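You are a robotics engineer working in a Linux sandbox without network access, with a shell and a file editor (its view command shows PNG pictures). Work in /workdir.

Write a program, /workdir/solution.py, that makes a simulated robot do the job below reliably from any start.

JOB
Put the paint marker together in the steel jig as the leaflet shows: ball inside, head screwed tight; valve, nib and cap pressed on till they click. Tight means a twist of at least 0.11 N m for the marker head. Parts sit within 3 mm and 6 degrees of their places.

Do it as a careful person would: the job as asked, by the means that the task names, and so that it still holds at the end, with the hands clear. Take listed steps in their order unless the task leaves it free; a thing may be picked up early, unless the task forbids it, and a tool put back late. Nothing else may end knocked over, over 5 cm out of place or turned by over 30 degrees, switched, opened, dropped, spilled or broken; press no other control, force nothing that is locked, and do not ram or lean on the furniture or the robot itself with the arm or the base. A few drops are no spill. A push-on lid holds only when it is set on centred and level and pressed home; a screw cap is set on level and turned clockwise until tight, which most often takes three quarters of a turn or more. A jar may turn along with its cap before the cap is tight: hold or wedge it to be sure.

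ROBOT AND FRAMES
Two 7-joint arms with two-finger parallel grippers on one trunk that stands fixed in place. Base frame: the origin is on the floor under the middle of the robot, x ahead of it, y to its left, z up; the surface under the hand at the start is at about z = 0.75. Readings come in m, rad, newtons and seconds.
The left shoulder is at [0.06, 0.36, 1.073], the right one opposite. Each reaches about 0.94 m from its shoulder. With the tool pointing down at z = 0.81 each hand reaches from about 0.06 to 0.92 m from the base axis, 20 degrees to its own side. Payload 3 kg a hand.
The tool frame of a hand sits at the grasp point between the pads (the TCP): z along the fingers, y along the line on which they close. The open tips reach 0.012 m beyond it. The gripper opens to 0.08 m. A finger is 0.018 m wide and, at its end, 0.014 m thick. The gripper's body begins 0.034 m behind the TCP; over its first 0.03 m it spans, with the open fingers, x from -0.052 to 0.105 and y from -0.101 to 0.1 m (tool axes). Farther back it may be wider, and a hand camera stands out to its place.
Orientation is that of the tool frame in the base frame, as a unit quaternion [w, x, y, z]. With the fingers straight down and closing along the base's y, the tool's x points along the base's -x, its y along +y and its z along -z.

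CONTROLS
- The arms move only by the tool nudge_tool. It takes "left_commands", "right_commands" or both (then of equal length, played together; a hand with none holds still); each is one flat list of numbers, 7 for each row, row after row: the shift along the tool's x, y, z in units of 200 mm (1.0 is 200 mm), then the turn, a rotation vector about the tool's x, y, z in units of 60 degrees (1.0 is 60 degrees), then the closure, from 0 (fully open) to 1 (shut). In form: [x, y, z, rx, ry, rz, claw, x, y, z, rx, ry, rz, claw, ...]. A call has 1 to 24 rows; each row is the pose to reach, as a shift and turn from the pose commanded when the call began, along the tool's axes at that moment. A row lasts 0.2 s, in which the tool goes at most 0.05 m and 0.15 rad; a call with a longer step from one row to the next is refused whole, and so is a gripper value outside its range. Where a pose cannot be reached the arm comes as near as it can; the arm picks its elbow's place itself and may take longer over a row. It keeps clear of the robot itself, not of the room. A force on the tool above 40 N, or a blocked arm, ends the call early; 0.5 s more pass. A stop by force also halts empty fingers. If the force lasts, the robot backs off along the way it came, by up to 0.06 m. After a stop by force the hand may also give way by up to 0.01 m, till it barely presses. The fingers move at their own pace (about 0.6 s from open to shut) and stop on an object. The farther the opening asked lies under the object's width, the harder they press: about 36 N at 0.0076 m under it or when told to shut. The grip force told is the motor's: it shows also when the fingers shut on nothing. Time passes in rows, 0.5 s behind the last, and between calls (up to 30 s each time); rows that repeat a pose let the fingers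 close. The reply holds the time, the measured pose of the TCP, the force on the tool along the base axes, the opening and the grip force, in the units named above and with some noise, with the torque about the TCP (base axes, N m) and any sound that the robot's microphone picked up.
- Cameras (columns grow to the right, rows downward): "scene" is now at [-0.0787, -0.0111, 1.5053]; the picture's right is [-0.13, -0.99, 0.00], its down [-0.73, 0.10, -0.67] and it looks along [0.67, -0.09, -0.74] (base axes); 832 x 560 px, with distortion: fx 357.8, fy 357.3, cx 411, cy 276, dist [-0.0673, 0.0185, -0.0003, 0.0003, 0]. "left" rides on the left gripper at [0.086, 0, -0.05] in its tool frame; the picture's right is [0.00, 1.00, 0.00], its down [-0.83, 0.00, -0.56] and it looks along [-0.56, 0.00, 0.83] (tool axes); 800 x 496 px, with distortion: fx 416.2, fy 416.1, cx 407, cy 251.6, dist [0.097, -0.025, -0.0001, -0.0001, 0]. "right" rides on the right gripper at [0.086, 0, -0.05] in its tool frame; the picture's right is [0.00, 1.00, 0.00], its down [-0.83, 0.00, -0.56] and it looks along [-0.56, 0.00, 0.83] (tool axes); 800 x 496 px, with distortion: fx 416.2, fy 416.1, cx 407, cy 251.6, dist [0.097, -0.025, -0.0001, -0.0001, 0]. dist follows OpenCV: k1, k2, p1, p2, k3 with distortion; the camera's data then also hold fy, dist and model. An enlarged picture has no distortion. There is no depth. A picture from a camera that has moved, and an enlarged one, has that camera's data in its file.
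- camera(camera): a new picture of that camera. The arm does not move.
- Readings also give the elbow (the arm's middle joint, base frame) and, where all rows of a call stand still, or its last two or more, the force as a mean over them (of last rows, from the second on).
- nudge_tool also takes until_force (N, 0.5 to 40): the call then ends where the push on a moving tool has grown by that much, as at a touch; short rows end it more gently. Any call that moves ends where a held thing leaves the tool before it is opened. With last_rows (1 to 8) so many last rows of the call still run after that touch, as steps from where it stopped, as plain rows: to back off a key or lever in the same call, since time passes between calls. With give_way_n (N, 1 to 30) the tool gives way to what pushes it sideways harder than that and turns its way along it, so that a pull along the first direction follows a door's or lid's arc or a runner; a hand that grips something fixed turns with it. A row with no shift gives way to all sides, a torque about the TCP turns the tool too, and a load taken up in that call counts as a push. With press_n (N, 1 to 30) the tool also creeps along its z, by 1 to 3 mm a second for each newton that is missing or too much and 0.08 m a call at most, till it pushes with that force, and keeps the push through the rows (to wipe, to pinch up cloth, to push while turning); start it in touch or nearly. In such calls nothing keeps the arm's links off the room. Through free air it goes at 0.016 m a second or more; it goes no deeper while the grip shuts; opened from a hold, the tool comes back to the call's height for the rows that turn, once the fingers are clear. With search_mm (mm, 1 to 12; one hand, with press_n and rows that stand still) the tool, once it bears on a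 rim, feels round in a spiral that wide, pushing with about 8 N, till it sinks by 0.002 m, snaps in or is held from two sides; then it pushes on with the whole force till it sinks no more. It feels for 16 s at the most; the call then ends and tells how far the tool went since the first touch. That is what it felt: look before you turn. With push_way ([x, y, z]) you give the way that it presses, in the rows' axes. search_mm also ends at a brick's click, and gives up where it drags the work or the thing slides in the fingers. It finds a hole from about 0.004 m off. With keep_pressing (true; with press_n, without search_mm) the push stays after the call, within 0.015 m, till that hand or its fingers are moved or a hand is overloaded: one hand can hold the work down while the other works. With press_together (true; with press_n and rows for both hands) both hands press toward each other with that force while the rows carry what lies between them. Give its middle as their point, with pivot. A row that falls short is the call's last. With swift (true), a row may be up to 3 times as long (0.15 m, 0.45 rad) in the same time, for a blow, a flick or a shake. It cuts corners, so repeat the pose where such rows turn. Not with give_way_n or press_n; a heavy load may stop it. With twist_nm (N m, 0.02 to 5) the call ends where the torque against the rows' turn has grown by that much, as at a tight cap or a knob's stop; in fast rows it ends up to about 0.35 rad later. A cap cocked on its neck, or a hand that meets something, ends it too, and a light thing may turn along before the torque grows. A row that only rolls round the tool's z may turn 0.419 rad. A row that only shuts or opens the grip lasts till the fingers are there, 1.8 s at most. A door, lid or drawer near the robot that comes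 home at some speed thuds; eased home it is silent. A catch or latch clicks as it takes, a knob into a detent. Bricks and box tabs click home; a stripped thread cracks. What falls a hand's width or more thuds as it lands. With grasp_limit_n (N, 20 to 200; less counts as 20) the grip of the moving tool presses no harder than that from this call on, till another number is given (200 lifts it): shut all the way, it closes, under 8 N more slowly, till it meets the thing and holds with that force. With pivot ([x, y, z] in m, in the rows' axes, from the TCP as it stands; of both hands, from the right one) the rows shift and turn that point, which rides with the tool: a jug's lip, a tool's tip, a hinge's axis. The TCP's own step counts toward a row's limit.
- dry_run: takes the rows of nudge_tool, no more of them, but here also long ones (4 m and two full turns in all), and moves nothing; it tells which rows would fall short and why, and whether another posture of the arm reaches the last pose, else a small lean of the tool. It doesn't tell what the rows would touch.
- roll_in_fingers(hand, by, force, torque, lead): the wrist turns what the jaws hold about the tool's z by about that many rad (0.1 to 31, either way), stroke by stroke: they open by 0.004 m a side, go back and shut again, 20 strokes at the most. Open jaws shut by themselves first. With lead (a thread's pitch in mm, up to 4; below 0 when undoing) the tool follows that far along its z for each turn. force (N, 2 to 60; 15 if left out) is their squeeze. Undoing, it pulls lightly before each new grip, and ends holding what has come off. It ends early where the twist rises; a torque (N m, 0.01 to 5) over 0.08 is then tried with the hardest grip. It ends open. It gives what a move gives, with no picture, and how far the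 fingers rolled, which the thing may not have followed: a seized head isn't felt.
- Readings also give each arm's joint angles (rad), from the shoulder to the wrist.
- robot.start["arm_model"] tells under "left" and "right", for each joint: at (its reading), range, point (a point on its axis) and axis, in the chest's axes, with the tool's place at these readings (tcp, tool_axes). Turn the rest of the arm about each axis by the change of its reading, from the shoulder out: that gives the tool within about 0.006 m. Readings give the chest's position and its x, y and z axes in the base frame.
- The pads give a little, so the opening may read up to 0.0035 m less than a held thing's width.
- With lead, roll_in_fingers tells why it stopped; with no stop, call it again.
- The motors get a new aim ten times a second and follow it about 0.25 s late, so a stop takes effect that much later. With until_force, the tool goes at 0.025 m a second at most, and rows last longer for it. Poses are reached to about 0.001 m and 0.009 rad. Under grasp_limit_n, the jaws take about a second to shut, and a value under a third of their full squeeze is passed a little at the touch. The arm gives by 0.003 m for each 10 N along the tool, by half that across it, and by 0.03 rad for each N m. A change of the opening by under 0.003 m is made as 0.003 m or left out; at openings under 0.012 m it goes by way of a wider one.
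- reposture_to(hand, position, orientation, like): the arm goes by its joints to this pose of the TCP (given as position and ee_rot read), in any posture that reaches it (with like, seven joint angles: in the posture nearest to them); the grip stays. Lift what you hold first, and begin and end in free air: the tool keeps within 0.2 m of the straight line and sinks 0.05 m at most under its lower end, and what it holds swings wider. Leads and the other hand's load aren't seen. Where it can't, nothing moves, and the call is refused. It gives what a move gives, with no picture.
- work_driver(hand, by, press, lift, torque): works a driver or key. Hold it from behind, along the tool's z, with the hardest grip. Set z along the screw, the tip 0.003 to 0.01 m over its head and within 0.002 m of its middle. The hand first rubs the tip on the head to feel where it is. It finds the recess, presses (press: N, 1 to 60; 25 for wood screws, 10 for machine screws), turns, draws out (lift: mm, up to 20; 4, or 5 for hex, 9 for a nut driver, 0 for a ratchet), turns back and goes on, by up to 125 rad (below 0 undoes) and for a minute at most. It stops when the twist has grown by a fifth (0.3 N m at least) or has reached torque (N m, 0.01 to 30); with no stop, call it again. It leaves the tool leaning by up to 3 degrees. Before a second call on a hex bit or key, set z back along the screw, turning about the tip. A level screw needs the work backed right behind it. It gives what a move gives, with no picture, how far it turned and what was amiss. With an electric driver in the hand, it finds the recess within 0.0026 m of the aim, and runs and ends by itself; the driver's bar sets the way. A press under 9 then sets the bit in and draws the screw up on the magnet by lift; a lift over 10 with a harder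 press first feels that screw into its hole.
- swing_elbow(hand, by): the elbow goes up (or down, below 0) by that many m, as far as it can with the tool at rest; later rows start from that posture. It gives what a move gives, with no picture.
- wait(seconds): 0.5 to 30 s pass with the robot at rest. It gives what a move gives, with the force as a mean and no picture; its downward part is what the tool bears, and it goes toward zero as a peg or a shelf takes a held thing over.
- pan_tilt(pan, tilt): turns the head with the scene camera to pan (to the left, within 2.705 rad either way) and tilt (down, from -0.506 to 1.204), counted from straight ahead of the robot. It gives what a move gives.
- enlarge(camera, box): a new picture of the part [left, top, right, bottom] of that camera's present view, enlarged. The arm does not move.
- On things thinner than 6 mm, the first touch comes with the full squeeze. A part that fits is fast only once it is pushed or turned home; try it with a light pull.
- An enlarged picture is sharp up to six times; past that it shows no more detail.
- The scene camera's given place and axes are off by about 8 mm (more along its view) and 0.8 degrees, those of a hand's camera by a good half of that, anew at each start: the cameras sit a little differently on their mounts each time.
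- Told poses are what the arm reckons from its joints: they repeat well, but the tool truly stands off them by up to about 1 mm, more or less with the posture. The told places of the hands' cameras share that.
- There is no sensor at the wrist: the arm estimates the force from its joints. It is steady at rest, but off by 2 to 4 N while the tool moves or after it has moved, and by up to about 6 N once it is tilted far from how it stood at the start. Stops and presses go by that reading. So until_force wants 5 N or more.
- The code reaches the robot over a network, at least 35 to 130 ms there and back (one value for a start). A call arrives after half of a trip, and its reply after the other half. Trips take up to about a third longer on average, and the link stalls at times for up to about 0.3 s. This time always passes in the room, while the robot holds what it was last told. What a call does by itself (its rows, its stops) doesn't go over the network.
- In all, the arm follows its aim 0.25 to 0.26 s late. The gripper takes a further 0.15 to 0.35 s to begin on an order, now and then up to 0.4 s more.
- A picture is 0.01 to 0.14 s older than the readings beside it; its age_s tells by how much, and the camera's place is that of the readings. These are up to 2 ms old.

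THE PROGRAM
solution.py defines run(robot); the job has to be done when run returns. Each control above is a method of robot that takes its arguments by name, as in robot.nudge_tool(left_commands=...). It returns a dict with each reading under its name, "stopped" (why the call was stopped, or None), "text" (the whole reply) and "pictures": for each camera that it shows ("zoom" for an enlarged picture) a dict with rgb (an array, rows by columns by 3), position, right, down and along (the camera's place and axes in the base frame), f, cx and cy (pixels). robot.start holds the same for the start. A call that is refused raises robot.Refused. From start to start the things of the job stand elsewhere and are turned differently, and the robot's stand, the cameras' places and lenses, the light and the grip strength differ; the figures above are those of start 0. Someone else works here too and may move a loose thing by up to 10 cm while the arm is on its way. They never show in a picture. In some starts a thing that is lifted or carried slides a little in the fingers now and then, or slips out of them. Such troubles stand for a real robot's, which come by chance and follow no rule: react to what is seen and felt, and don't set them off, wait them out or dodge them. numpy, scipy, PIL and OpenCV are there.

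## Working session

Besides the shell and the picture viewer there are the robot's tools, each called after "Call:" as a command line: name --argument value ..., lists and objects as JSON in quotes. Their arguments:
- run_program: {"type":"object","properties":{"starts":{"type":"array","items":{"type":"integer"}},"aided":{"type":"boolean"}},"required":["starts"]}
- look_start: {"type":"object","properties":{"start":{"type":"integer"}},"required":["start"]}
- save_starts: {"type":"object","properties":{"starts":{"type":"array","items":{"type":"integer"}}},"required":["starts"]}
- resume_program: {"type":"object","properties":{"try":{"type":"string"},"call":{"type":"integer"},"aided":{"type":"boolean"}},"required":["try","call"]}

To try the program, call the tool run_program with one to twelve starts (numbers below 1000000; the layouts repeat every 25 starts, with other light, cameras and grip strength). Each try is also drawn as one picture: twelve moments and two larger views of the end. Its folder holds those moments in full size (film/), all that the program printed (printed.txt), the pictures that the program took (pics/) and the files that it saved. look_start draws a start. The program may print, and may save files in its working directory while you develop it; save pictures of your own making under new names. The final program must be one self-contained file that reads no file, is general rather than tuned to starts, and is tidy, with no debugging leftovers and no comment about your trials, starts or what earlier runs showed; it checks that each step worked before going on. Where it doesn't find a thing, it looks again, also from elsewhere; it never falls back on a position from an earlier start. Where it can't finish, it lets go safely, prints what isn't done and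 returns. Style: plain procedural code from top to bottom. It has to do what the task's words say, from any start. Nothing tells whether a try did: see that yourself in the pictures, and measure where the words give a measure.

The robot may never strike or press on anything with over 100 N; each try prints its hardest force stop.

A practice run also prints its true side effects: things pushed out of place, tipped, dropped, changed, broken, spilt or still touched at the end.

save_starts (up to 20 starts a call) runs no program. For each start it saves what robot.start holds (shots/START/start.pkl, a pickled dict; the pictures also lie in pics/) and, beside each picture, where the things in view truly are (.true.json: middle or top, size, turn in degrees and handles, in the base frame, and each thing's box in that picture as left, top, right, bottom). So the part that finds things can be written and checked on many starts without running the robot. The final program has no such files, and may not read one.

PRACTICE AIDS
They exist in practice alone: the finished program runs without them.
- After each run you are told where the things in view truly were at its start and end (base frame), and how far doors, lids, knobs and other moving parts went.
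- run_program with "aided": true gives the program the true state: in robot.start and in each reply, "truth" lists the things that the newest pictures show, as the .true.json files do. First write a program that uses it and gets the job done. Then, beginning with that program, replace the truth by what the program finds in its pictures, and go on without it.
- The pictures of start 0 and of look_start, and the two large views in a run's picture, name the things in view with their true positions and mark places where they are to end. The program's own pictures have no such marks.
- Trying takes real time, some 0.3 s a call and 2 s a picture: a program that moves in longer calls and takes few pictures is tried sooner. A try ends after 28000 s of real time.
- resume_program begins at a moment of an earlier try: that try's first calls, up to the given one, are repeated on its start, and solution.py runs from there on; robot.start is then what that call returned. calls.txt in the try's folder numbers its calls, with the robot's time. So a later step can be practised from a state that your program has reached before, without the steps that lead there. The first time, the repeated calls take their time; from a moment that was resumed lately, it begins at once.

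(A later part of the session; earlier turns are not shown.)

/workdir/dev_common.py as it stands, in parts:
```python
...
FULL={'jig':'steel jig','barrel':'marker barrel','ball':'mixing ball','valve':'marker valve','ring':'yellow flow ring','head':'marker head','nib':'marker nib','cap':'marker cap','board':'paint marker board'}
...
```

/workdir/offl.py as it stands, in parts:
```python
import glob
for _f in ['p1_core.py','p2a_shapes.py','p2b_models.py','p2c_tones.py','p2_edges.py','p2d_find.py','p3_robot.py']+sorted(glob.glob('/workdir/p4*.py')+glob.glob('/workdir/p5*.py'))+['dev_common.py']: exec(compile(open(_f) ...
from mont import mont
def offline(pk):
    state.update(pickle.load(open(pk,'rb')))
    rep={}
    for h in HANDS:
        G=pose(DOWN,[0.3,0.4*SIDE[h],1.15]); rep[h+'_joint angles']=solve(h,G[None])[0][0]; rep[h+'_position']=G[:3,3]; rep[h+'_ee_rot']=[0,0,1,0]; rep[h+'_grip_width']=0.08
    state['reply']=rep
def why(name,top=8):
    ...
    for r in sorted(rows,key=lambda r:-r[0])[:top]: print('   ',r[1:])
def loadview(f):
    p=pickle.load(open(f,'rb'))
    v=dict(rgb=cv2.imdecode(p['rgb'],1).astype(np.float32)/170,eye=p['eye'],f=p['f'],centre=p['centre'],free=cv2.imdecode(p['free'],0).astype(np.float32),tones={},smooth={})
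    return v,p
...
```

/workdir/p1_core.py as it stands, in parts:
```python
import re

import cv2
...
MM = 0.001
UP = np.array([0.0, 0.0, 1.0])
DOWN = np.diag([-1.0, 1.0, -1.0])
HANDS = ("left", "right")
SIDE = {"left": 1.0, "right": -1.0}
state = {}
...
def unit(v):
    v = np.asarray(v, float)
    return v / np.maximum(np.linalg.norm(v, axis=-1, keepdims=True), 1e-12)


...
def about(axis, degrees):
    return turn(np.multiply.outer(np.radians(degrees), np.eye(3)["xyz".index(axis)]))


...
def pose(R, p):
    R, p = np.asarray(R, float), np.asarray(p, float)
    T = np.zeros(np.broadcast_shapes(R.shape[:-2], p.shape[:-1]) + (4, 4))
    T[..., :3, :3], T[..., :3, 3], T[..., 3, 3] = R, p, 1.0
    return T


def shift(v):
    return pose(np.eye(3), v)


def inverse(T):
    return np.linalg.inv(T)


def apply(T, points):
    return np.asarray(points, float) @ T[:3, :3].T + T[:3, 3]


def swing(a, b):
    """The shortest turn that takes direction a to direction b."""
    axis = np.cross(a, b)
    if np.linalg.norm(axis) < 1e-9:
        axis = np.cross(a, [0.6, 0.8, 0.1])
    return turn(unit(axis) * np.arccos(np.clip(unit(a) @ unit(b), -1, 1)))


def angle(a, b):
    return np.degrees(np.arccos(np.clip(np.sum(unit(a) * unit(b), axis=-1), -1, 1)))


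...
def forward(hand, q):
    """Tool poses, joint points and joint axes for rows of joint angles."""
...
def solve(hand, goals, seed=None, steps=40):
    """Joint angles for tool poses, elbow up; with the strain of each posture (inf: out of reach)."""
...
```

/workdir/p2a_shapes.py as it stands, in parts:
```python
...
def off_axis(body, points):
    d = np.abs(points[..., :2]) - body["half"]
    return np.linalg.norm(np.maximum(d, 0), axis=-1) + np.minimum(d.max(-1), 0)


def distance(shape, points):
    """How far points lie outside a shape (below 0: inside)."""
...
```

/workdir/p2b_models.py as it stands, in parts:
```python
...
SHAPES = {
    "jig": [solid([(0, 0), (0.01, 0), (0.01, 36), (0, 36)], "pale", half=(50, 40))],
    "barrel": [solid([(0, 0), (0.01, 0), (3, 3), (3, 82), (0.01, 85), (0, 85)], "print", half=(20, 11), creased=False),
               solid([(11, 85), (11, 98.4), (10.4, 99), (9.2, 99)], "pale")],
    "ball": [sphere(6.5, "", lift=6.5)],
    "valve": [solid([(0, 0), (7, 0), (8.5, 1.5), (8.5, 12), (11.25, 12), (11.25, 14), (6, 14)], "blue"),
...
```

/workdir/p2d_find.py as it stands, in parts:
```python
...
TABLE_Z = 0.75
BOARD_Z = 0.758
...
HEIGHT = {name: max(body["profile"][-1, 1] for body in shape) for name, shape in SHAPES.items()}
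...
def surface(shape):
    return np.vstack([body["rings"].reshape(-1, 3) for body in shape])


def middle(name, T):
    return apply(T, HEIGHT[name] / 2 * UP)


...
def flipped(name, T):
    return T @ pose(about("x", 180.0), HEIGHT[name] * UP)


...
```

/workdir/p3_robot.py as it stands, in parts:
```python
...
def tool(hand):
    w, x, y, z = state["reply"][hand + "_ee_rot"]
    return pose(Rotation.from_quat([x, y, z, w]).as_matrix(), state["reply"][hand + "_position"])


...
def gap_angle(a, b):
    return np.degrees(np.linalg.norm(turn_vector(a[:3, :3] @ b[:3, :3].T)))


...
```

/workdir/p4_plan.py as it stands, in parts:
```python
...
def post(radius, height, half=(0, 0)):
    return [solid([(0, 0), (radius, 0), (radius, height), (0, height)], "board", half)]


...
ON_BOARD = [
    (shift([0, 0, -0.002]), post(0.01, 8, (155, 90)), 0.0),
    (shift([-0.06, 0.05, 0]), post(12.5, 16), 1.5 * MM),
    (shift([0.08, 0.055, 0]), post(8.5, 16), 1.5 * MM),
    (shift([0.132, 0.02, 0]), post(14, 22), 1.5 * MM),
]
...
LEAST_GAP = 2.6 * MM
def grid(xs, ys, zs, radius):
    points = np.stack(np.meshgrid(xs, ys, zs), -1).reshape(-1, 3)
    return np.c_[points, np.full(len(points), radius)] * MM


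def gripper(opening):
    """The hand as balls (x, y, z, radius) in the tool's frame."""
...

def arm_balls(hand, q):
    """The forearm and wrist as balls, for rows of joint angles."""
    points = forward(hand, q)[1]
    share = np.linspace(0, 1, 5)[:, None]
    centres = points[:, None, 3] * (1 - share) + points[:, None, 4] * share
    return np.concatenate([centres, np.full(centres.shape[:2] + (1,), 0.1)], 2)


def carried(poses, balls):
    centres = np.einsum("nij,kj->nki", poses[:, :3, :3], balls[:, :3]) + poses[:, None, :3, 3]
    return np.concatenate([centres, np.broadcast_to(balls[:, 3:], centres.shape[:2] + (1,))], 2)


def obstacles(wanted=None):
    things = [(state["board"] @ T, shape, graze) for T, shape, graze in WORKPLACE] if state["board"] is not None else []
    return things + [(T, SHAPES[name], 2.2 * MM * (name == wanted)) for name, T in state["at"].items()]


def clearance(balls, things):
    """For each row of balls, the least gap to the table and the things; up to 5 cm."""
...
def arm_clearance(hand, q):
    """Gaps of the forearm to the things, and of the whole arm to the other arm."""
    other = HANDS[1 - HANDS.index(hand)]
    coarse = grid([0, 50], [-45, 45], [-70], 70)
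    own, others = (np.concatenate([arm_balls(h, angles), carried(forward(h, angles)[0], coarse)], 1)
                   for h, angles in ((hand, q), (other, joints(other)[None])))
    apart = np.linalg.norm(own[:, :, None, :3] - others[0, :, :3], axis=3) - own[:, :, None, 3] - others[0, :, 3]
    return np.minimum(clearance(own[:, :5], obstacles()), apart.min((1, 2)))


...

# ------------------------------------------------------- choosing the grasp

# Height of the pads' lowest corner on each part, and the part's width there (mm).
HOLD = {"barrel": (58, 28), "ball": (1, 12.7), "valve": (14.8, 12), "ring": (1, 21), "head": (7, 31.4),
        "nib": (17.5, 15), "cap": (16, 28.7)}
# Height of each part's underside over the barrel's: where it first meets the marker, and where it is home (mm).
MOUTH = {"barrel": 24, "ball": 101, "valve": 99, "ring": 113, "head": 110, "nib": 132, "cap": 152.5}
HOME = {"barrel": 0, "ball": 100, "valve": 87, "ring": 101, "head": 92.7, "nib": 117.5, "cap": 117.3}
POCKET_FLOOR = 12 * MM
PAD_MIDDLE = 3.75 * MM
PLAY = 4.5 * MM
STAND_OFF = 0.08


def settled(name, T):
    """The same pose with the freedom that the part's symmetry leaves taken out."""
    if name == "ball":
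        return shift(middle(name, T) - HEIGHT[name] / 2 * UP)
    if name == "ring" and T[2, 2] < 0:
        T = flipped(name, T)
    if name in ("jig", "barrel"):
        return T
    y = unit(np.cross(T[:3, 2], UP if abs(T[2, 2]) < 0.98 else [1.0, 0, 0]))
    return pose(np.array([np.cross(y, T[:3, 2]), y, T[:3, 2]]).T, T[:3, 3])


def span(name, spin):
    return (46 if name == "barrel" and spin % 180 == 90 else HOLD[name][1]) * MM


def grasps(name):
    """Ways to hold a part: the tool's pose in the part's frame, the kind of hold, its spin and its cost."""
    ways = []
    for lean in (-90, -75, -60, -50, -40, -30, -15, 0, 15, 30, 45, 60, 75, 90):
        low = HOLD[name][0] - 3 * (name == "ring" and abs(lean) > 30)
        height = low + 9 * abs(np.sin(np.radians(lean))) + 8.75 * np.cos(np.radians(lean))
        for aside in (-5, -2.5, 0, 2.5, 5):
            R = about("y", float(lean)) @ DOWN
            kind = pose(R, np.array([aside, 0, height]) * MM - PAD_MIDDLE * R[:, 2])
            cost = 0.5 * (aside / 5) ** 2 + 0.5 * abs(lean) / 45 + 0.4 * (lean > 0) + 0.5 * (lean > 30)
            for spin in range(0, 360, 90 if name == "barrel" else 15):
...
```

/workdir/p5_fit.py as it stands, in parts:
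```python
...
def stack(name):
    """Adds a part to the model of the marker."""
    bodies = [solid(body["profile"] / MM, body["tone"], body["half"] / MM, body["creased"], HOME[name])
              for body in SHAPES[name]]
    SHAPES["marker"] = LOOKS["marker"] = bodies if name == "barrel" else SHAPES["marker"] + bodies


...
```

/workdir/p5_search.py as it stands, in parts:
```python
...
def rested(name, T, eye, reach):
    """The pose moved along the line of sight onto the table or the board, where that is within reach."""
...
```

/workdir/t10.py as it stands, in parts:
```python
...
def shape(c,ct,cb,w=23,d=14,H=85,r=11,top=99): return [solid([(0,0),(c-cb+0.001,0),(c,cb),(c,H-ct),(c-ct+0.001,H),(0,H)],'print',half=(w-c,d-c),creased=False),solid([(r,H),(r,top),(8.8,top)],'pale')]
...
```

View /workdir/tmp/m.jpg

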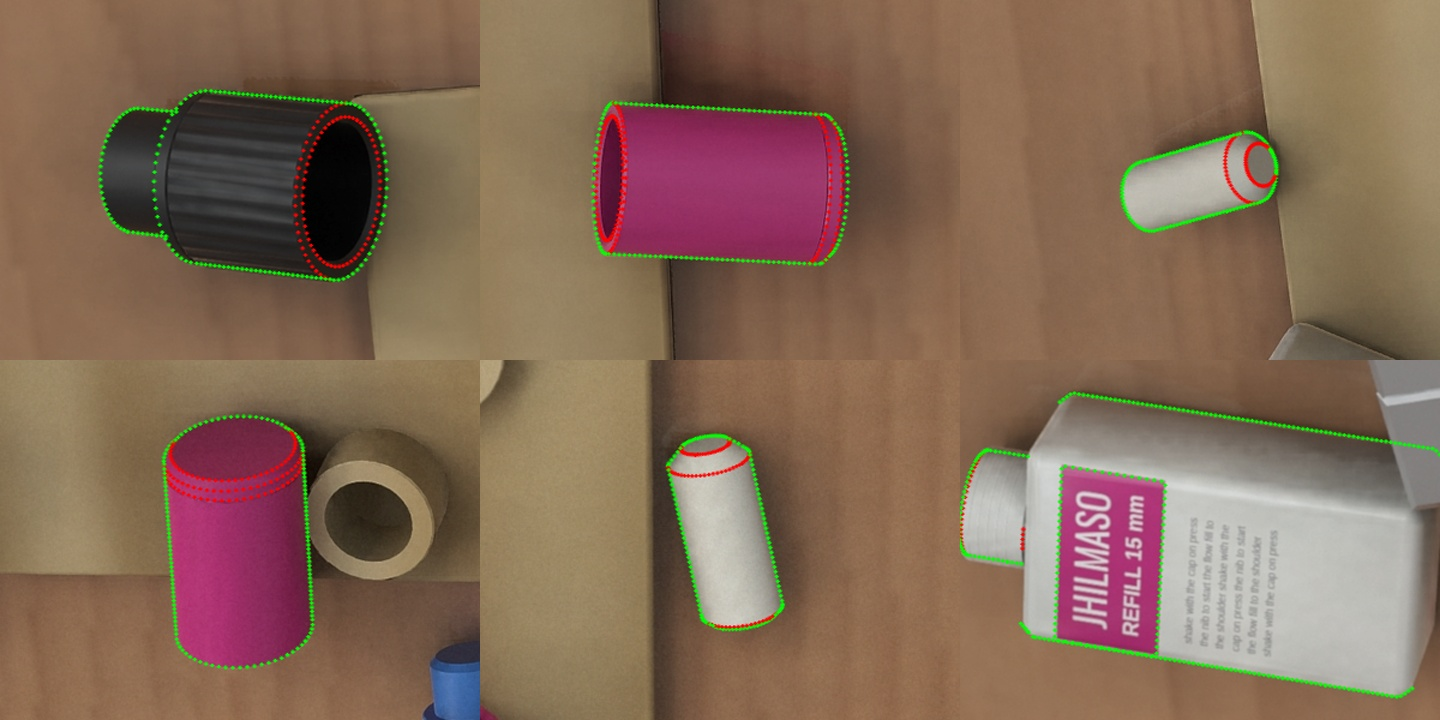

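```bash
cd /workdir && grep -h sight runs/016_start*/printed.txt | awk '{print $2,$3,$4}' | tr '\n' ';' | cut -c1-900; echo; grep -h '^cal' runs/022*/printed.txt | tr '\n' ' '; python3 - <<'EOF'
s=open('p4_plan.py').read()
a=s.index('# ------------------------------------------------------- choosing the grasp')
s=s[:a]+'''# ------------------------------------------------------- choosing the grasp

# Heights on each part for the pads' lowest corner, the best first (mm).
HOLD = {"barrel": (58, 66, 48), "ball": (1, 2.5), "valve": (14.8, 17), "ring": (1, 3, -2), "head": (7, 13),
        "nib": (17.5, 20.5), "cap": (16, 22, 8)}
# Height of each part's underside over the barrel's: where it first meets the marker, and where it is home (mm).
MOUTH = {"barrel": 24, "ball": 101, "valve": 99, "ring": 113, "head": 110, "nib": 132, "cap": 152.5}
HOME = {"barrel": 0, "ball": 101, "valve": 87, "ring": 101, "head": 86.7, "nib": 117.5, "cap": 117.3}
THREAD_LENGTH = 6
POCKET_FLOOR = 12 * MM
PAD_MIDDLE = 3.75 * MM
STAND_OFF = 0.08
LEANS = (-90, -75, -60, -50, -40, -30, -15, 0, 15, 30, 45, 60, 75, 90)
ASIDES = (-5, -2.5, 0, 2.5, 5)


def settled(name, T):
    """The same pose with the freedom that the part's symmetry leaves taken out."""
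    if name == "ball":
        return shift(middle(name, T) - HEIGHT[name] / 2 * UP)
    if name == "ring" and T[2, 2] < 0:
        T = flipped(name, T)
    if name != "ring" and angle(T[:3, 2], UP) < 2.5:
        R = swing(T[:3, 2], UP) @ T[:3, :3]
        T = pose(R, apply(T, HEIGHT[name] * UP) - HEIGHT[name] * UP)
    if name in ("jig", "barrel"):
        return T
    y = unit(np.cross(T[:3, 2], UP if abs(T[2, 2]) < 0.98 else [1.0, 0, 0]))
    return pose(np.array([np.cross(y, T[:3, 2]), y, T[:3, 2]]).T, T[:3, 3])


def span(name, low, high, spin):
    """The part's greatest width between two heights (mm), along its y when turned by spin."""
    heights = np.linspace(low, high, 40) * MM
    return 2 * max(np.interp(heights, body["profile"][:, 1], body["profile"][:, 0], 0, 0).max()
                   + body["half"][int(spin % 180 == 0)] for body in SHAPES[name])


def grasps(name, lows, leans, play):
    """Ways to hold a part across its axis, each with the tool's pose in the part's frame."""
    ways = []
    for low, lean, aside in itertools.product(lows, leans, ASIDES):
        R = about("y", float(lean)) @ DOWN
        half = 9 * abs(R[2, 0]) + 8.75 * abs(R[2, 2])
        grasp = pose(R, np.array([aside, 0, low + half]) * MM - PAD_MIDDLE * R[:, 2])
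        cost = 0.5 * (aside / 5) ** 2 + 0.5 * abs(lean) / 45 + 0.4 * (lean > 0) + 0.5 * (lean > 30) + 0.3 * (low != lows[0])
        widths = {spin: span(name, low, low + 2 * half, spin) for spin in (0, 90)}
        for spin in range(0, 360, 90 if name == "barrel" else 15):
            side = spin % 180 * (name == "barrel")
            ways.append({"grasp": pose(about("z", float(spin)), [0, 0, 0]) @ grasp, "kind": (low, lean, aside, side),
                         "span": widths[side], "opening": widths[side] + 2 * play, "cost": cost})
    return ways


def loose_grasps(name):
    """Ways to hold a part only to move it aside: anywhere across it, or by its two ends."""
    lows = [share * HEIGHT[name] / MM - 10 for share in (0.5, 0.25, 0.75)]
    ways = grasps(name, lows, range(-165, 181, 15), 3 * MM)
    ways = [dict(way, cost=0.5 * (way["kind"][2] / 5) ** 2 + 0.3 * (way["kind"][0] != lows[0])) for way in ways]
    for spin, aside, back in itertools.product(range(0, 360, 15), ASIDES, (3, 6)) if name in ("valve", "ring", "nib") else ():
        for R in about("z", float(spin)) @ about("x", [90.0, -90.0]):
            place = HEIGHT[name] / 2 * UP + R @ [aside * MM, 0, -PAD_MIDDLE - back * MM]
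            ways.append({"grasp": pose(R, place), "kind": (aside, back), "span": HEIGHT[name],
                         "opening": HEIGHT[name] + 6 * MM, "cost": 0.6 + 0.5 * (aside / 5) ** 2 + back / 15})
    return ways


def penalty(gap):
    return np.where(gap < LEAST_GAP, np.inf, 0.8 * np.maximum(0, 1 - gap / (8 * MM)) ** 2 + 0.2 * (1 - gap / 0.05))


def hand_cost(poses, opening, things):
    """How near the hand comes to things at these poses and on the way to them along its fingers."""
    gaps = np.full(len(poses), 0.05)
    for back in (0, 0.008, 0.02, 0.04, 0.06, STAND_OFF):
        free = gaps >= LEAST_GAP
        if free.any():
            balls = carried(poses[free] @ shift(-back * UP), gripper(0.08 if back == STAND_OFF else opening))
            gaps[free] = np.minimum(gaps[free], clearance(balls, things))
    return penalty(gaps)


def arm_cost(hand, poses, before):
    """Cost of the arm's postures at these poses and at those before them, with the latter postures."""
    q, strain = solve(hand, poses)
    q_before, strain_before = solve(hand, before, q, 12)
    return strain + 0.5 * strain_before + penalty(clearance(arm_balls(hand, q), obstacles()) / 2), q_before


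def seat(name, height):
    """Where a part is when its underside is that high (mm) on the marker's axis."""
    base = state["at"]["jig"] @ shift(POCKET_FLOOR * UP) if name == "barrel" else state["at"]["marker"]
    return base @ shift(height * MM * UP)


def landing(name):
    """How high (mm) a part's underside is when it has only been set on."""
    return HOME[name] + THREAD_LENGTH * (name == "head")


def fittings(name, way, hands):
    """For each hand, the best way to fit the part that it holds like this: cost, pose over the marker, posture."""
    turns = pose(about("z", np.arange(0, 360, 180.0 if name == "barrel" else 15.0)), [0, 0, 0]) @ way["grasp"]
    home = seat(name, landing(name) + 4 * (name == "ring")) @ turns
    above = seat(name, MOUTH[name] + 25) @ turns
    cost = hand_cost(home, way["opening"], [thing for thing in obstacles("marker") if thing[1] is not SHAPES[name]])
    free = np.flatnonzero(np.isfinite(cost))
    best = {hand: (np.inf, None, None) for hand in hands}
    for hand in hands if len(free) else ():
        more, q = arm_cost(hand, home[free], above[free])
        k = np.argmin(cost[free] + more)
        best[hand] = (cost[free][k] + more[k], above[free][k], q[k])
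    return best


def pickings(name, ways):
    """Those of the ways by which a hand can pick the part where it lies, the cheapest first."""
    poses = state["at"][name] @ np.array([way["grasp"] for way in ways])
    openings = np.array([way["opening"] for way in ways])
    cost = np.array([way["cost"] for way in ways]) + 2 * poses[:, 2, 1] ** 2
    cost[(poses[:, 2, 2] > -0.55) | (np.abs(poses[:, 2, 1]) > 0.55)] = np.inf
    for opening in set(openings):
        same = (openings == opening) & np.isfinite(cost)
        cost[same] += hand_cost(poses[same], opening, obstacles(name))
    free = np.flatnonzero(np.isfinite(cost))
    found = []
    for hand in HANDS if len(free) else ():
        more, q = arm_cost(hand, poses[free], poses[free] @ shift(-STAND_OFF * UP))
        found += [dict(ways[k], hand=hand, pose=poses[k], q=angles,
                       cost=cost[k] + extra + 0.4 * (gap_angle(tool(hand), poses[k]) > 8))
                  for k, extra, angles in zip(free, more, q) if np.isfinite(extra)]
    return sorted(found, key=lambda way: way["cost"])


def choose(name):
    """The best way to pick a part from which the same hand can fit it; None if there is none."""
    best, least, known = None, np.inf, {}
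    for lows, play, extra in ((HOLD[name][:1], 4.5 * MM, 0.0), (HOLD[name], 2.8 * MM, 0.6)):
        for way in pickings(name, grasps(name, lows, LEANS, play)) if least > 3 else ():
            if way["cost"] + extra > least:
                break
            if way["kind"] not in known:
                known[way["kind"]] = fittings(name, way, HANDS)
            total = way["cost"] + extra + known[way["kind"]][way["hand"]][0]
            if total < least:
                best, least = dict(way, total=total), total
    return best


def choose_loose(name):
    return next(iter(pickings(name, loose_grasps(name))), None)
'''
open('p4_plan.py','w').write(s)
s=open('p1_core.py').read()
s=s.replace('import re\n','import itertools\n'); open('p1_core.py','w').write(s)
EOF
cat > t18.py <<'EOF'
exec(open('offl.py').read())
import sys
for d in sys.argv[1:]:
    offline(d+'/s0.pkl'); out=d[-7:]
    for n,T in state['at'].items():
        c=np.array(state['truth'][FULL[n]]['centre']); state['at'][n]=shift(c-middle(n,T))@T
    state['board']=shift(state['truth'][FULL['board']]['centre'][:2]+[0.75])
    t0=time.time()
    for n in HOLD:
        w=choose(n)
        if w: out+=' | %s %s %s %.1f'%(n[:3],w['hand'][0],','.join('%g'%x for x in w['kind'][:3]),w['total'])
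        else:
            w=choose_loose(n); out+=' | %s NONE %s'%(n.upper(),w and (w['kind'],round(w['cost'],1)))
        state['at'].pop(n)
        if n=='barrel': state['at']['marker']=seat('barrel',0)
        if n!='ball': stack(n)
    print(out,'%.0fs'%(time.time()-t0),flush=True)
EOF
(python3 t18.py runs/022_start{0,1,2,3,4,5} & python3 t18.py runs/022_start{6,7,8,9,10,11}; wait) 2>&1 | tail -30
```

```text
right 0.58 0.49;right 0.57 0.55;left 0.76 0.57;right 0.55 0.56;left 0.76 0.48;left 0.39 0.73;left 0.42 0.72;right 0.42 0.75;left 0.44 0.70;right 0.45 0.76;left 0.63 0.59;left 0.61 0.67;right 0.61 0.71;left 0.61 0.62;right 0.61 0.72;right 0.41 0.69;right 0.52 0.71;left 0.46 0.59;right 0.53 0.61;left 0.48 0.57;left 0.52 0.44;left 0.60 0.51;right 0.72 0.41;left 0.58 0.54;right 0.71 0.39;left 0.32 0.73;left 0.43 0.71;right 0.35 0.75;left 0.44 0.70;right 0.36 0.72;left 0.55 0.78;left 0.49 0.78;right 0.51 0.58;left 0.51 0.78;right 0.53 0.54;right 0.47 0.57;right 0.56 0.62;left 0.50 0.46;right 0.55 0.43;left 0.51 0.47;

cal 0.84 cal 0.79 cal 0.93 cal 0.85 cal 0.91 cal 0.82 cal 0.86 cal 0.90 cal 0.92 cal 0.87 cal 0.91 cal 0.90 cal 0.89 cal 0.90 cal 0.84 cal 0.88 cal 0.90 cal 0.83 cal 0.89 cal 0.88 cal 0.92 cal 0.88 cal 0.87 cal 0.83 _start6 | bar r 58,-15,0 1.1 | bal r 2.5,0,0 2.1 | val l 14.8,-30,0 1.8 | rin l 1,-30,-2.5 2.2 | HEAD NONE ((np.float64(1.25), -105, -5, 0), np.float64(1.9)) | nib l 17.5,-75,-5 3.1 | cap l 16,-90,0 2.5 7s
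_start0 | BARREL NONE ((np.float64(39.5), 90, 0, 0), np.float64(0.8)) | bal l 2.5,0,0 1.7 | val r 14.8,90,5 4.8 | rin l 1,0,0 1.3 | hea l 7,-60,0 1.9 | nib l 17.5,-60,-5 2.7 | CAP NONE None 8s
_start7 | bar r 58,75,0 4.8 | bal l 1,-15,-2.5 1.4 | val l 14.8,-90,0 3.7 | rin l 1,30,0 2.1 | hea r 7,-40,-2.5 1.6 | NIB NONE None | cap r 16,-50,-2.5 1.9 6s
_start1 | bar r 58,-15,0 1.0 | bal l 2.5,0,0 2.1 | val l 14.8,0,0 1.4 | rin l 1,0,0 0.9 | hea r 7,-60,0 1.8 | nib l 17.5,-90,-2.5 2.8 | cap l 8,-90,0 3.3 11s
_start8 | bar l 58,-40,-2.5 1.9 | bal l 2.5,0,2.5 1.9 | val l 14.8,0,0 1.0 | rin l 1,0,0 0.8 | hea l 7,-90,-2.5 2.5 | NIB NONE ((np.float64(7.5), -120, -5, 0), np.float64(1.6)) | cap l 16,-40,-2.5 1.6 9s
_start2 | bar l 58,0,0 0.6 | bal r 2.5,0,-2.5 2.3 | val r 14.8,-50,0 2.4 | rin l 1,0,0 0.9 | hea l 7,-60,0 1.8 | NIB NONE ((0, 3), np.float64(1.8)) | cap l 16,-75,0 2.1 7s
_start9 | bar r 58,-15,0 1.1 | bal r 2.5,-15,2.5 2.5 | val l 14.8,-15,0 1.5 | rin l 1,0,0 0.9 | hea l 7,-60,0 2.0 | nib l 17.5,-90,-2.5 2.9 | cap r 16,-60,-2.5 2.1 8s
_start3 | BARREL NONE ((np.float64(39.5), 75, 0, 90), np.float64(0.8)) | bal l 2.5,-15,0 2.3 | val l 14.8,0,0 1.0 | rin l 3,-15,0 2.2 | hea r 7,-40,0 1.8 | nib l 17.5,-90,-2.5 3.7 | CAP NONE None 11s
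start10 | bar r 58,0,0 0.9 | bal l 2.5,0,0 1.7 | val l 14.8,0,0 1.4 | rin l 1,-15,0 1.5 | hea r 7,-50,0 1.8 | NIB NONE ((0, 6), np.float64(1.8)) | cap r 16,-40,-2.5 2.1 9s
_start4 | BARREL NONE ((np.float64(39.5), 105, 0, 90), np.float64(0.8)) | bal r 2.5,0,0 1.7 | val r 14.8,0,-2.5 1.6 | rin r 1,-15,0 1.5 | hea r 7,-60,-2.5 1.9 | NIB NONE ((0, 6), np.float64(1.8)) | cap r 16,-60,-2.5 2.0 8s
start11 | bar r 58,-15,0 1.0 | bal r 2.5,0,0 1.7 | VALVE NONE None | rin r 1,-15,-2.5 1.7 | hea r 7,-50,0 2.0 | nib l 17.5,-90,-2.5 3.0 | cap l 16,-90,0 2.1 8s
_start5 | bar r 58,0,0 1.0 | bal r 2.5,0,0 2.1 | val r 14.8,0,0 1.0 | rin r 1,0,0 0.9 | hea r 7,-50,0 1.8 | nib r 17.5,-75,-5 2.7 | cap l 16,-30,0 1.6 8s
```

```bash
cd /workdir && python3 - <<'EOF'
s=open('offl.py').read()
a=s.index('def why'); b=s.index('def loadview')
s=s[:a]+'''def why(name,top=3):
    T=state['at'][name]; rows=[]
    names=['board','n1','n2','n3','leaf','tape','cam','cal','wall']+list(state['at'])
    ways=grasps(name,HOLD[name],LEANS,2.8*MM); pk=pickings(name,ways)
    print('  ',name,middle(name,T)*1000,'ax',T[:3,2],'picks',len(pk),{(w['hand'][0],w['kind'][1],w['kind'][3]) for w in pk})
    for w in ways if not pk else ():
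        P=T@w['grasp']
        if P[2,2]<-0.55 and abs(P[2,1])<0.55:
            b=np.concatenate([carried((P@shift(-k*UP))[None],gripper(w['opening'])) for k in (0,0.008,0.02,0.04)],1)
            g0=clearance(b,[])[0]; g=[g0]+[clearance(b,[o])[0] for o in obstacles(name)]
            rows.append((min(g),w['kind'],[((['table']+names)[i],round(float(x)*1000,1)) for i,x in enumerate(g) if x<0.003 and (i==0 or x<g0)]))
    for r in sorted(rows,key=lambda r:-r[0])[:top]: print('      ',r[1:])
def truthful():
    state['board']=shift(state['truth'][FULL['board']]['centre'][:2]+[0.75])
    for n,T in state['at'].items():
        c=np.array(state['truth'][FULL[n]]['centre']); T=shift(c-middle(n,T))@T; state['at'][n]=rested(n,T,T[:3,3]+UP,0.0015)
'''+s[b:]
open('offl.py','w').write(s)
EOF
cat > t18.py <<'EOF'
exec(open('offl.py').read())
import sys
for d in sys.argv[1:]:
    offline(d+'/s0.pkl'); out=d[-7:]; truthful()
    for n in HOLD:
        w=choose(n)
        if w: out+=' | %s %s %s %.1f'%(n[:3],w['hand'][0],','.join('%g'%x for x in w['kind'][:3]),w['total'])
        else:
            w=choose_loose(n); print(d[-7:],'NONE; loose:',w and w['kind']); why(n)
        state['at'].pop(n)
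        if n=='barrel': state['at']['marker']=seat('barrel',0)
        if n!='ball': stack(n)
EOF
python3 t18.py runs/022_start{0,2,3,4} > tmp/a.txt 2>&1 & python3 t18.py runs/022_start{6,7,8,10,11} > tmp/b.txt 2>&1; wait; cat tmp/a.txt tmp/b.txt | sed 's/np.float64//g'
```

```text
_start0 NONE; loose: ((39.5), 90, 0, 0)
   barrel [ 763.   -196.    773.73] ax [-0.16 -0.99  0.01] picks 75 {('r', 90, 0), ('r', -75, 0), ('r', -90, 0), ('r', 75, 0), ('r', -60, 0)}
_start0 NONE; loose: None
   cap [766.   -58.   772.21] ax [-1.    0.06  0.01] picks 0 set()
       ((22, -90, -5, 0), [('n3', 2.5)])
       ((22, 90, 5, 0), [('n3', 2.5)])
       ((8, -90, -5, 0), [('n3', 2.5)])
_start2 NONE; loose: (0, 3)
   nib [453.   145.   757.57] ax [ 0.26  0.97 -0.  ] picks 0 set()
       ((17.5, -90, -5, 0), [('table', -0.6)])
       ((17.5, 90, 5, 0), [('table', -0.6)])
       ((20.5, -90, -5, 0), [('table', -0.6)])
_start3 NONE; loose: ((39.5), 75, 0, 90)
   barrel [773.   -55.   764.85] ax [-0.17 -0.98  0.02] picks 35 {('r', 90, 90), ('r', -75, 90), ('r', 75, 90)}
_start3 NONE; loose: None
   cap [807.    91.   772.53] ax [-1.   -0.09  0.01] picks 0 set()
       ((22, -90, -5, 0), [('n3', 2.9)])
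       ((16, -90, -5, 0), [('n3', 2.8)])
       ((8, -90, -5, 0), [('n3', 2.7)])
_start4 NONE; loose: ((39.5), 105, 0, 90)
   barrel [ 849.   -176.    765.35] ax [1.   0.05 0.02] picks 0 set()
       ((58, -90, -5, 90), [])
       ((58, -90, -2.5, 90), [])
       ((58, -90, 0, 90), [])
_start4 NONE; loose: (0, 3)
   nib [598.   -89.   765.79] ax [0.89 0.45 0.02] picks 0 set()
       ((17.5, -90, -5, 0), [('board', -0.3), ('cap', 1.5), ('marker', -1.3)])
       ((17.5, 90, 5, 0), [('board', -0.3), ('cap', 1.5), ('marker', -1.3)])
       ((20.5, -90, -5, 0), [('board', -0.2), ('cap', 0.7), ('marker', -2.4)])
_start6 NONE; loose: ((1.25), -105, -5, 0)
   head [649.   -99.   773.87] ax [0.52 0.85 0.01] picks 0 set()
       ((7, -90, -5, 0), [('board', -2.0), ('nib', -3.4)])
       ((7, 90, 5, 0), [('board', -2.0), ('nib', -3.4)])
       ((13, -90, -5, 0), [('board', -2.0), ('nib', -3.6)])
_start7 NONE; loose: (2.5, 6)
   nib [659.   203.   757.55] ax [-0.98 -0.2  -0.  ] picks 0 set()
       ((17.5, -90, -5, 0), [('table', -0.6)])
       ((17.5, 90, 5, 0), [('table', -0.6)])
       ((20.5, -90, -5, 0), [('table', -0.6)])
_start8 NONE; loose: ((7.5), -105, -5, 0)
   nib [814.   -91.   757.64] ax [ 0.19  0.98 -0.01] picks 0 set()
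       ((20.5, -90, -5, 0), [])
       ((20.5, 90, 5, 0), [])
       ((17.5, -90, -5, 0), [])
start11 NONE; loose: None
   valve [871.   -17.   760.64] ax [ 0.91  0.01 -0.42] picks 0 set()
       ((14.8, -90, -5, 0), [('table', 1.0)])
       ((14.8, 90, 5, 0), [('table', 1.0)])
       ((17, -90, -5, 0), [('table', 0.1)])
```

```bash
cd /workdir && cat > t19.py <<'EOF'
exec(open('offl.py').read())
for s,name in ((8,'nib'),(4,'barrel'),(11,'valve'),(3,'cap')):
    offline('runs/022_start%d/s0.pkl'%s); truthful()
    for n in HOLD:
        if n==name: break
        state['at'].pop(n)
        if n=='barrel': state['at']['marker']=seat('barrel',0)
        if n!='ball': stack(n)
    for ways in (grasps(name,HOLD[name],LEANS,2.8*MM),loose_grasps(name)):
        P=state['at'][name]@np.array([w['grasp'] for w in ways]); ok=(P[:,2,2]<-0.55)&(np.abs(P[:,2,1])<0.55)
        c=np.array([hand_cost(P[k:k+1],ways[k]['opening'],obstacles(name))[0] if ok[k] else np.inf for k in range(len(P))]); f=np.flatnonzero(np.isfinite(c))
        print(s,name,ok.sum(),len(f),sorted({ways[k]['kind'][1] for k in f}))
        if len(f):
          for h in HANDS:
            q,st=solve(h,P[f]); T=forward(h,q)[0]; miss=np.linalg.norm(T[:,:3,3]-P[f][:,:3,3],axis=1); k=miss.argmin()
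            qb,sb=solve(h,P[f]@shift(-STAND_OFF*UP),q,12)
            print('   ',h,np.isfinite(st).sum(),np.isfinite(st+sb).sum(),'miss %.1f'%(miss[k]*1000),q[k],'armgap',clearance(arm_balls(h,q),obstacles()).max())
print(state['arm']['right']['range'].T)
EOF
python3 t19.py
```

```text
8 nib 430 12 [-90, -75, 75, 90]
    left 0 0 miss 278.1 [0.45 1.61 0.18 0.62 0.08 1.38 1.8 ] armgap -0.04253710511043165
    right 0 0 miss 69.1 [ 0.43  1.44 -0.25  0.62  0.26  1.22  1.96] armgap 0.021448377099479818
8 nib 1190 68 [-105, -90, -75, 3, 6, 75, 90, 105]
    left 0 0 miss 37.4 [ 0.59  1.5  -0.11  0.62 -0.15  0.6  -2.61] armgap 0.05
    right 28 28 miss 0.0 [ 0.41  1.12 -0.07  1.15 -0.15  0.66  0.69] armgap 0.05
4 barrel 135 24 [-90, -75]
    left 0 0 miss 486.3 [0.38 1.61 0.36 0.62 1.27 3.   1.96] armgap 0.05
    right 0 0 miss 25.7 [ 0.24  1.38 -0.01  0.62 -0.01  1.17  0.18] armgap 0.05
4 barrel 210 61 [-105, -90, -75, -60, 90, 105, 120]
    left 0 0 miss 268.4 [ 0.67  1.61 -0.25  0.62 -0.13  1.05 -2.26] armgap 0.05
    right 38 38 miss 0.0 [ 0.26  1.14 -0.03  1.13 -0.07  0.6   0.24] armgap 0.05
11 valve 260 0 []
11 valve 1280 60 [-135, -120, -105, -90, -75, 90, 105, 120, 135, 150]
    left 0 0 miss 21.4 [ 0.55  1.49 -0.23  0.62 -0.19  0.55 -2.4 ] armgap 0.05
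    right 2 2 miss 0.0 [ 0.48  1.44 -0.15  0.7  -0.29  0.47 -2.44] armgap 0.05
3 cap 675 3 [-90]
    left 0 0 miss 36.9 [ 0.44  1.36 -0.11  0.62 -0.11  1.37 -2.61] armgap -0.020014959231442864
    right 0 0 miss 124.9 [ 0.45  1.45  0.16  0.62  0.09  1.22 -2.79] armgap -0.053945785123095835
3 cap 1050 4 [-105, -90]
    left 0 0 miss 29.0 [ 0.44  1.33 -0.12  0.62 -0.11  1.36 -2.61] armgap -0.0073070796389115705
    right 0 0 miss 123.7 [ 0.45  1.45  0.16  0.62  0.09  1.21 -2.79] armgap -0.03599655947978889
[[-2.86 -1.73 -2.86  0.1  -2.86 -0.58 -3.65]
 [ 2.86  1.73  2.86  3.04  2.86  3.12  2.08]]
```

```bash
cd /workdir && python3 - <<'EOF'
s=open('p4_plan.py').read()
s=s.replace('''"head": (7, 13),
        "nib": (17.5, 20.5), "cap": (16, 22, 8)}''','''"head": (7, 13, 1),
        "nib": (17.5, 14.8, 20), "cap": (16, 21, 26, 9, 3)}''').replace('"nib": (17.5, 14.8, 20)','"nib": (17.5, 20)')
s=s.replace('ASIDES = (-5, -2.5, 0, 2.5, 5)','ASIDES = (-7.5, -5, -2.5, 0, 2.5, 5, 7.5)')
s=s.replace('''        half = 9 * abs(R[2, 0]) + 8.75 * abs(R[2, 2])
''','''        across, half = np.abs(R[::2, ::2]) @ [9, 8.75]
        if abs(aside) > across - 3.7:
            continue
''')
s=s.replace('''        cost = 0.5 * (aside / 5) ** 2 + 0.5 * abs(lean) / 45''','''        cost = 1.5 * (aside / across) ** 2 + 0.5 * abs(lean) / 45''')
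s=s.replace('''    lows = [share * HEIGHT[name] / MM - 10 for share in (0.5, 0.25, 0.75)]''','''    lows = [share * HEIGHT[name] / MM - 10 for share in (0.5, 0.35, 0.65, 0.2, 0.8)]''')
s=s.replace('''    for spin, aside, back in itertools.product(range(0, 360, 15), ASIDES, (3, 6)) if name in ("valve", "ring", "nib") else ():
''','''    backs = {"valve": (3, 5), "ring": (3, 5), "nib": (3, 5), "head": (7,), "cap": (7,)}.get(name, ())
    for spin, aside, back in itertools.product(range(0, 360, 15), ASIDES[1:-1], backs):
''')
a=s.index('def choose_loose')
s=s[:a]+'''def free_places(hand):
    """A few places on the table or the board with the most room round them, for that hand."""
    cells = apply(state["board"], grid(range(-240, 101, 20), range(-160, 241, 20), [12], 0)[:, :3])
    edge = off_axis(ON_BOARD[0][1][0], apply(inverse(state["board"]), cells))
    room = np.min([np.abs(edge) + 0.012] + [distance(shape, apply(inverse(T), cells)) for T, shape, _ in obstacles()[1:]], 0)
    worth = np.minimum(room, 0.09) - 0.1 * np.linalg.norm(cells[:, :2] - [0.55, 0.15 * SIDE[hand]], axis=1)
    cells[:, 2] = np.where(edge < 0, BOARD_Z, TABLE_Z)
    places = []
    for k in np.argsort(-worth):
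        if len(places) < 3 and all(np.linalg.norm(cells[k] - place) > 0.07 for place in places):
            places.append(cells[k])
    return places


def placings(name, way):
    """Ways to set a held part down in a free place, standing if it can be, the cheapest first."""
    spins = range(0, 360, 90 if name == "barrel" else 10)
    rests = [np.eye(3)] + [about("y", 90.0) @ about("z", float(spin)) for spin in spins if name not in ("ball", "ring")]
    held = [R @ way["grasp"][:3, :3] for R in rests]
    rests = [R for R, H in zip(rests, held) if H[2, 2] < 0.1 and abs(H[2, 1]) < (0.1 if R[2, 2] < 0.5 else 1.1)]
    parts = []
    for R, place, yaw in itertools.product(rests, free_places(way["hand"]), range(0, 360, 30)):
        R = about("z", float(yaw)) @ R
        sunk = (surface(SHAPES[name]) @ R[2]).min()
        parts.append(pose(R, place - R @ (HEIGHT[name] / 2 * UP) * [1, 1, 0] - sunk * UP))
    if not parts:
        return []
    parts = np.array(parts)
    poses = shift(2 * MM * UP) @ parts @ way["grasp"]
    cost = hand_cost(poses, way["opening"], obstacles()) + (parts[:, 2, 2] < 0.5) * (2.0 if name == "barrel" else 0.5)
    more, q = arm_cost(way["hand"], poses, shift(0.05 * UP) @ poses)
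    return [{"part": parts[k], "q": q[k], "cost": cost[k] + more[k]}
            for k in np.argsort(cost + more) if np.isfinite(cost[k] + more[k])]


def choose_loose(name):
    """The best way to pick a part in order to set it down elsewhere; None if there is none."""
    best, least, tried = None, np.inf, set()
    for way in pickings(name, loose_grasps(name)):
        kind = (way["hand"], way["kind"][1], way["kind"][-1])
        if way["cost"] > least or len(tried) > 11:
            break
        if kind not in tried:
            tried.add(kind)
            total = way["cost"] + min([placing["cost"] for placing in placings(name, way)] + [np.inf])
            if total < least:
                best, least = dict(way, total=total), total
    return best
'''
s=s.replace('"kind": (aside, back)','"kind": (aside, "ends", back)')
open('p4_plan.py','w').write(s)
EOF
cat > t18.py <<'EOF'
exec(open('offl.py').read())
import sys
for d in sys.argv[1:]:
    offline(d+'/s0.pkl'); out=d[-7:]; truthful(); t0=time.time()
    for n in HOLD:
        for k in range(3):
            w=choose(n)
            if w: out+=' | %s %s %s %.1f'%(n[:3],w['hand'][0],','.join('%g'%x for x in w['kind'][:3]),w['total']); break
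            w=choose_loose(n)
            if not w: out+=' | %s STUCK'%n; break
            state['at'].pop(n); p=placings(n,w)[0]; state['at'][n]=settled(n,p['part'])
            out+=' | MOVE %s %s %s %.1f/%.1f up%d'%(n,w['hand'][0],w['kind'][1:],w['cost'],w['total'],p['part'][2,2]>0.5)
        state['at'].pop(n)
        if n=='barrel': state['at']['marker']=seat('barrel',0)
        if n!='ball': stack(n)
    print(out,'%.0fs'%(time.time()-t0),flush=True)
EOF
python3 t18.py runs/022_start{0,1,2,3,4,5} > tmp/a.txt 2>&1 & python3 t18.py runs/022_start{6,7,8,9,10,11} > tmp/b.txt 2>&1; wait; cat tmp/a.txt tmp/b.txt | sed 's/np.float64//g'
```

```text
_start0 | MOVE barrel r (75, 0, 0) 0.8/1.1 up1 | bar l 58,0,0 0.9 | bal r 1,0,0 1.0 | val r 14.8,90,5 4.8 | rin l 1,0,0 1.3 | hea l 7,-60,-2.5 1.9 | nib l 17.5,-60,-5 2.5 | MOVE cap l ('ends', 7) 2.2/2.9 up0 | cap l 16,-40,-2.5 1.7 14s
_start1 | bar r 58,-15,0 1.0 | bal r 1,0,0 1.4 | val l 14.8,0,0 1.3 | rin l 1,0,0 0.9 | hea r 7,-60,0 1.8 | nib l 17.5,-75,-5 2.7 | cap l 9,-90,0 3.3 12s
_start2 | bar l 58,0,0 0.5 | bal r 1,0,-2.5 1.5 | val r 14.8,-50,0 2.4 | rin l 1,0,0 0.9 | hea l 7,-60,0 1.8 | MOVE nib r ('ends', 5) 1.8/2.6 up0 | nib l 17.5,-90,-2.5 2.7 | cap l 16,-75,0 2.1 13s
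_start3 | MOVE barrel r (75, 0, 90) 0.8/1.2 up1 | bar l 58,0,0 0.5 | bal l 1,-15,0 1.5 | val l 14.8,0,0 1.0 | rin l 1,-15,0 1.5 | hea r 7,-40,-2.5 1.8 | nib r 17.5,-40,-7.5 2.6 | MOVE cap l ('ends', 7) 1.9/2.6 up0 | cap l 16,-50,-2.5 1.7 17s
_start4 | MOVE barrel r (105, 0, 90) 0.8/3.1 up0 | bar l 58,-40,-2.5 1.7 | bal r 1,0,0 1.0 | val r 14.8,0,-2.5 1.6 | rin r 1,-15,0 1.5 | hea r 7,-60,-2.5 1.8 | MOVE nib l ('ends', 5) 1.7/2.5 up0 | nib l 17.5,-40,-7.5 2.5 | cap r 16,-60,-2.5 1.9 13s
_start5 | bar r 58,0,0 1.0 | bal r 1,0,0 1.4 | val r 14.8,0,0 1.0 | rin r 1,0,0 0.9 | hea r 7,-50,-2.5 1.8 | nib r 17.5,-75,-5 2.7 | cap l 16,-30,0 1.6 9s
_start6 | bar r 58,-15,0 1.1 | bal r 1,0,0 1.4 | val l 14.8,-30,0 1.8 | rin l 1,-30,-2.5 2.1 | MOVE head r (-120, 0, 0) 1.4/2.1 up0 | hea l 7,-40,-2.5 1.8 | nib l 17.5,-50,-7.5 2.4 | cap l 16,-90,0 2.5 12s
_start7 | bar r 58,75,0 4.8 | bal l 1,-15,-2.5 1.4 | val l 14.8,-90,-2.5 3.7 | rin l 1,0,0 1.3 | hea r 7,-40,-2.5 1.6 | nib STUCK | cap r 16,-50,-2.5 1.8 10s
_start8 | bar l 58,-40,-2.5 1.8 | bal l 1,0,2.5 1.1 | val l 14.8,0,0 1.0 | rin l 1,0,0 0.9 | hea l 7,-90,-2.5 2.5 | MOVE nib r (-105, -5, 0) 1.7/2.5 up0 | nib r 17.5,-60,-7.5 2.6 | cap l 16,-40,-2.5 1.5 17s
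_start9 | bar r 58,-15,0 1.1 | bal r 1,-15,2.5 1.7 | val l 14.8,-15,-2.5 1.4 | rin l 1,0,0 0.9 | hea l 7,-60,0 2.0 | nib l 17.5,-90,-2.5 2.9 | cap r 16,-60,-2.5 2.0 13s
start10 | bar r 58,0,0 0.9 | bal l 1,0,0 1.0 | val l 14.8,0,0 1.4 | rin l 1,-15,0 1.4 | hea r 7,-50,-2.5 1.8 | nib l 20,-40,-7.5 3.5 | cap r 16,-40,-2.5 2.0 12s
start11 | bar r 58,-15,0 1.0 | bal r 1,0,0 1.0 | valve STUCK | rin r 1,-15,-2.5 1.6 | hea r 7,-50,-2.5 2.0 | nib l 17.5,-50,-7.5 2.3 | cap l 16,-90,0 2.1 10s
```

```bash
cd /workdir && sed -i "s/for s,name in .*/for s,name in ((7,'nib'),(11,'valve')):/; s/sorted({ways\[k\]\['kind'\]\[1\] for k in f})/{ways[k]['kind'][1:] for k in f}/; s/^print(state.*//" t19.py && sed -i "s/miss\[k\]\*1000),q\[k\]/miss[k]*1000),ways[f[k]]['kind'],q[k]/" t19.py && cat >> t19.py <<'EOF'
    for w in pickings(name,loose_grasps(name))[:4]: print(w['hand'],w['kind'],w['cost'],len(placings(name,w)))
EOF
python3 t19.py | sed 's/np.float64//g' | cut -c1-420
```

```text
7 nib 550 0 set()
7 nib 2290 0 set()
11 valve 284 0 set()
11 valve 2400 141 {(-135, -7.5, 0), (120, 0, 0), (150, 5, 0), (150, 2.5, 0), (-120, 2.5, 0), (-105, 0, 0), (-90, 0, 0), (120, -2.5, 0), (90, 2.5, 0), (90, 5, 0), (150, 0, 0), (-90, -2.5, 0), (-105, -5, 0), (-90, -5, 0), (135, 7.5, 0), (90, 0, 0), (-75, 0, 0), (-135, 0, 0), (120, 7.5, 0), (-105, -2.5, 0), (-120, 0, 0), (105, 2.5, 0), (105, 5, 0), (-120, -2.5, 0), (135, 5, 0), (135, 2.5, 0), (-75, -2.5, 0), (-75, -5, 0
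    left 0 0 miss 13.6 ((-4.8), 150, 7.5, 0) [ 0.55  1.47 -0.23  0.62 -0.2   0.55 -2.4 ] armgap 0.05
    right 6 6 miss 0.0 ((-4.8), 150, 0, 0) [ 0.48  1.43 -0.15  0.73 -0.29  0.45 -2.43] armgap 0.05
```

```bash
cd /workdir && python3 - <<'EOF'
s=open('p4_plan.py').read()
a=s.index('def arm_balls'); b=s.index('def carried')
s=s[:a]+'''def arm_balls(hand, q):
    """The forearm and wrist as balls, for rows of joint angles."""
    _, points, axes = forward(hand, q)
    share, aside, radius = np.array([(0, 0, 0.1), (0.25, 0, 0.09), (0.5, 0, 0.08), (0.75, 0, 0.07), (1, 0, 0.07)] + [
        (share, aside, 0.06) for share in (0.7, 1) for aside in (-0.07, 0.07)]).T[..., None]
    centres = points[:, None, 3] * (1 - share) + points[:, None, 4] * share + axes[:, None, 5] * aside
    return np.concatenate([centres, np.broadcast_to(radius, centres.shape[:2] + (1,))], 2)


'''+s[b:]
s=s.replace('clearance(own[:, :5], obstacles())','clearance(own[:, :-len(coarse)], obstacles())')
s=s.replace('ASIDES[1:-1], backs','ASIDES if name == "nib" else ASIDES[1:-1], backs')
s=s.replace('(shift([0, 0, -0.002]), post(0.01, 8, (155, 90)), 0.0),','(shift([0, 0, -0.001]), post(0.01, 8, (155, 90)), 1.0 * MM),')
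open('p4_plan.py','w').write(s)
EOF
cat >> t19.py <<'EOF'
    if name=='valve':
        P=P[f]; q,st=solve('right',P); k=np.isfinite(st); print(clearance(arm_balls('right',q[k]),obstacles())*1000, forward('right',q[k])[1][0], state['at']['marker'][:3,3])
EOF
python3 t19.py | sed 's/np.float64//g' | cut -c1-220
```

```text
7 nib 550 0 set()
7 nib 2346 15 {('ends', 3), ('ends', 5)}
    left 12 8 miss 0.0 (7.5, 'ends', 5) [ 0.37  0.73 -0.08  1.82 -0.26  0.74 -0.86] armgap 0.05
    right 0 0 miss 9.4 (-5, 'ends', 5) [ 0.69  1.4   0.07  0.62  0.18  1.01 -1.16] armgap 0.05
left (5, 'ends', 3) 2.2822106636269783 210
left (5, 'ends', 3) 2.3366029912139124 205
left (5, 'ends', 5) 2.4153505794797057 252
left (5, 'ends', 5) 2.4382687907716982 236
11 valve 284 0 set()
11 valve 2400 141 {(-135, -7.5, 0), (120, 0, 0), (150, 5, 0), (150, 2.5, 0), (-120, 2.5, 0), (-105, 0, 0), (-90, 0, 0), (120, -2.5, 0), (90, 2.5, 0), (90, 5, 0), (150, 0, 0), (-90, -2.5, 0), (-105, -5, 0), (-90, -5, 0), 
    left 0 0 miss 13.6 ((-4.8), 150, 7.5, 0) [ 0.55  1.47 -0.23  0.62 -0.2   0.55 -2.4 ] armgap 0.05
    right 6 6 miss 0.0 ((-4.8), 150, 0, 0) [ 0.48  1.43 -0.15  0.73 -0.29  0.45 -2.43] armgap 0.05
[-1.02  0.51 -2.11 -0.64  0.88  2.44] [[ 0.06 -0.36  1.07]
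 [ 0.06 -0.36  1.07]
 [ 0.34 -0.22  1.1 ]
 [ 0.35 -0.22  1.02]
 [ 0.69 -0.08  0.9 ]
 [ 0.69 -0.08  0.9 ]
 [ 0.81 -0.02  0.85]] [ 0.69 -0.15  0.77]
```

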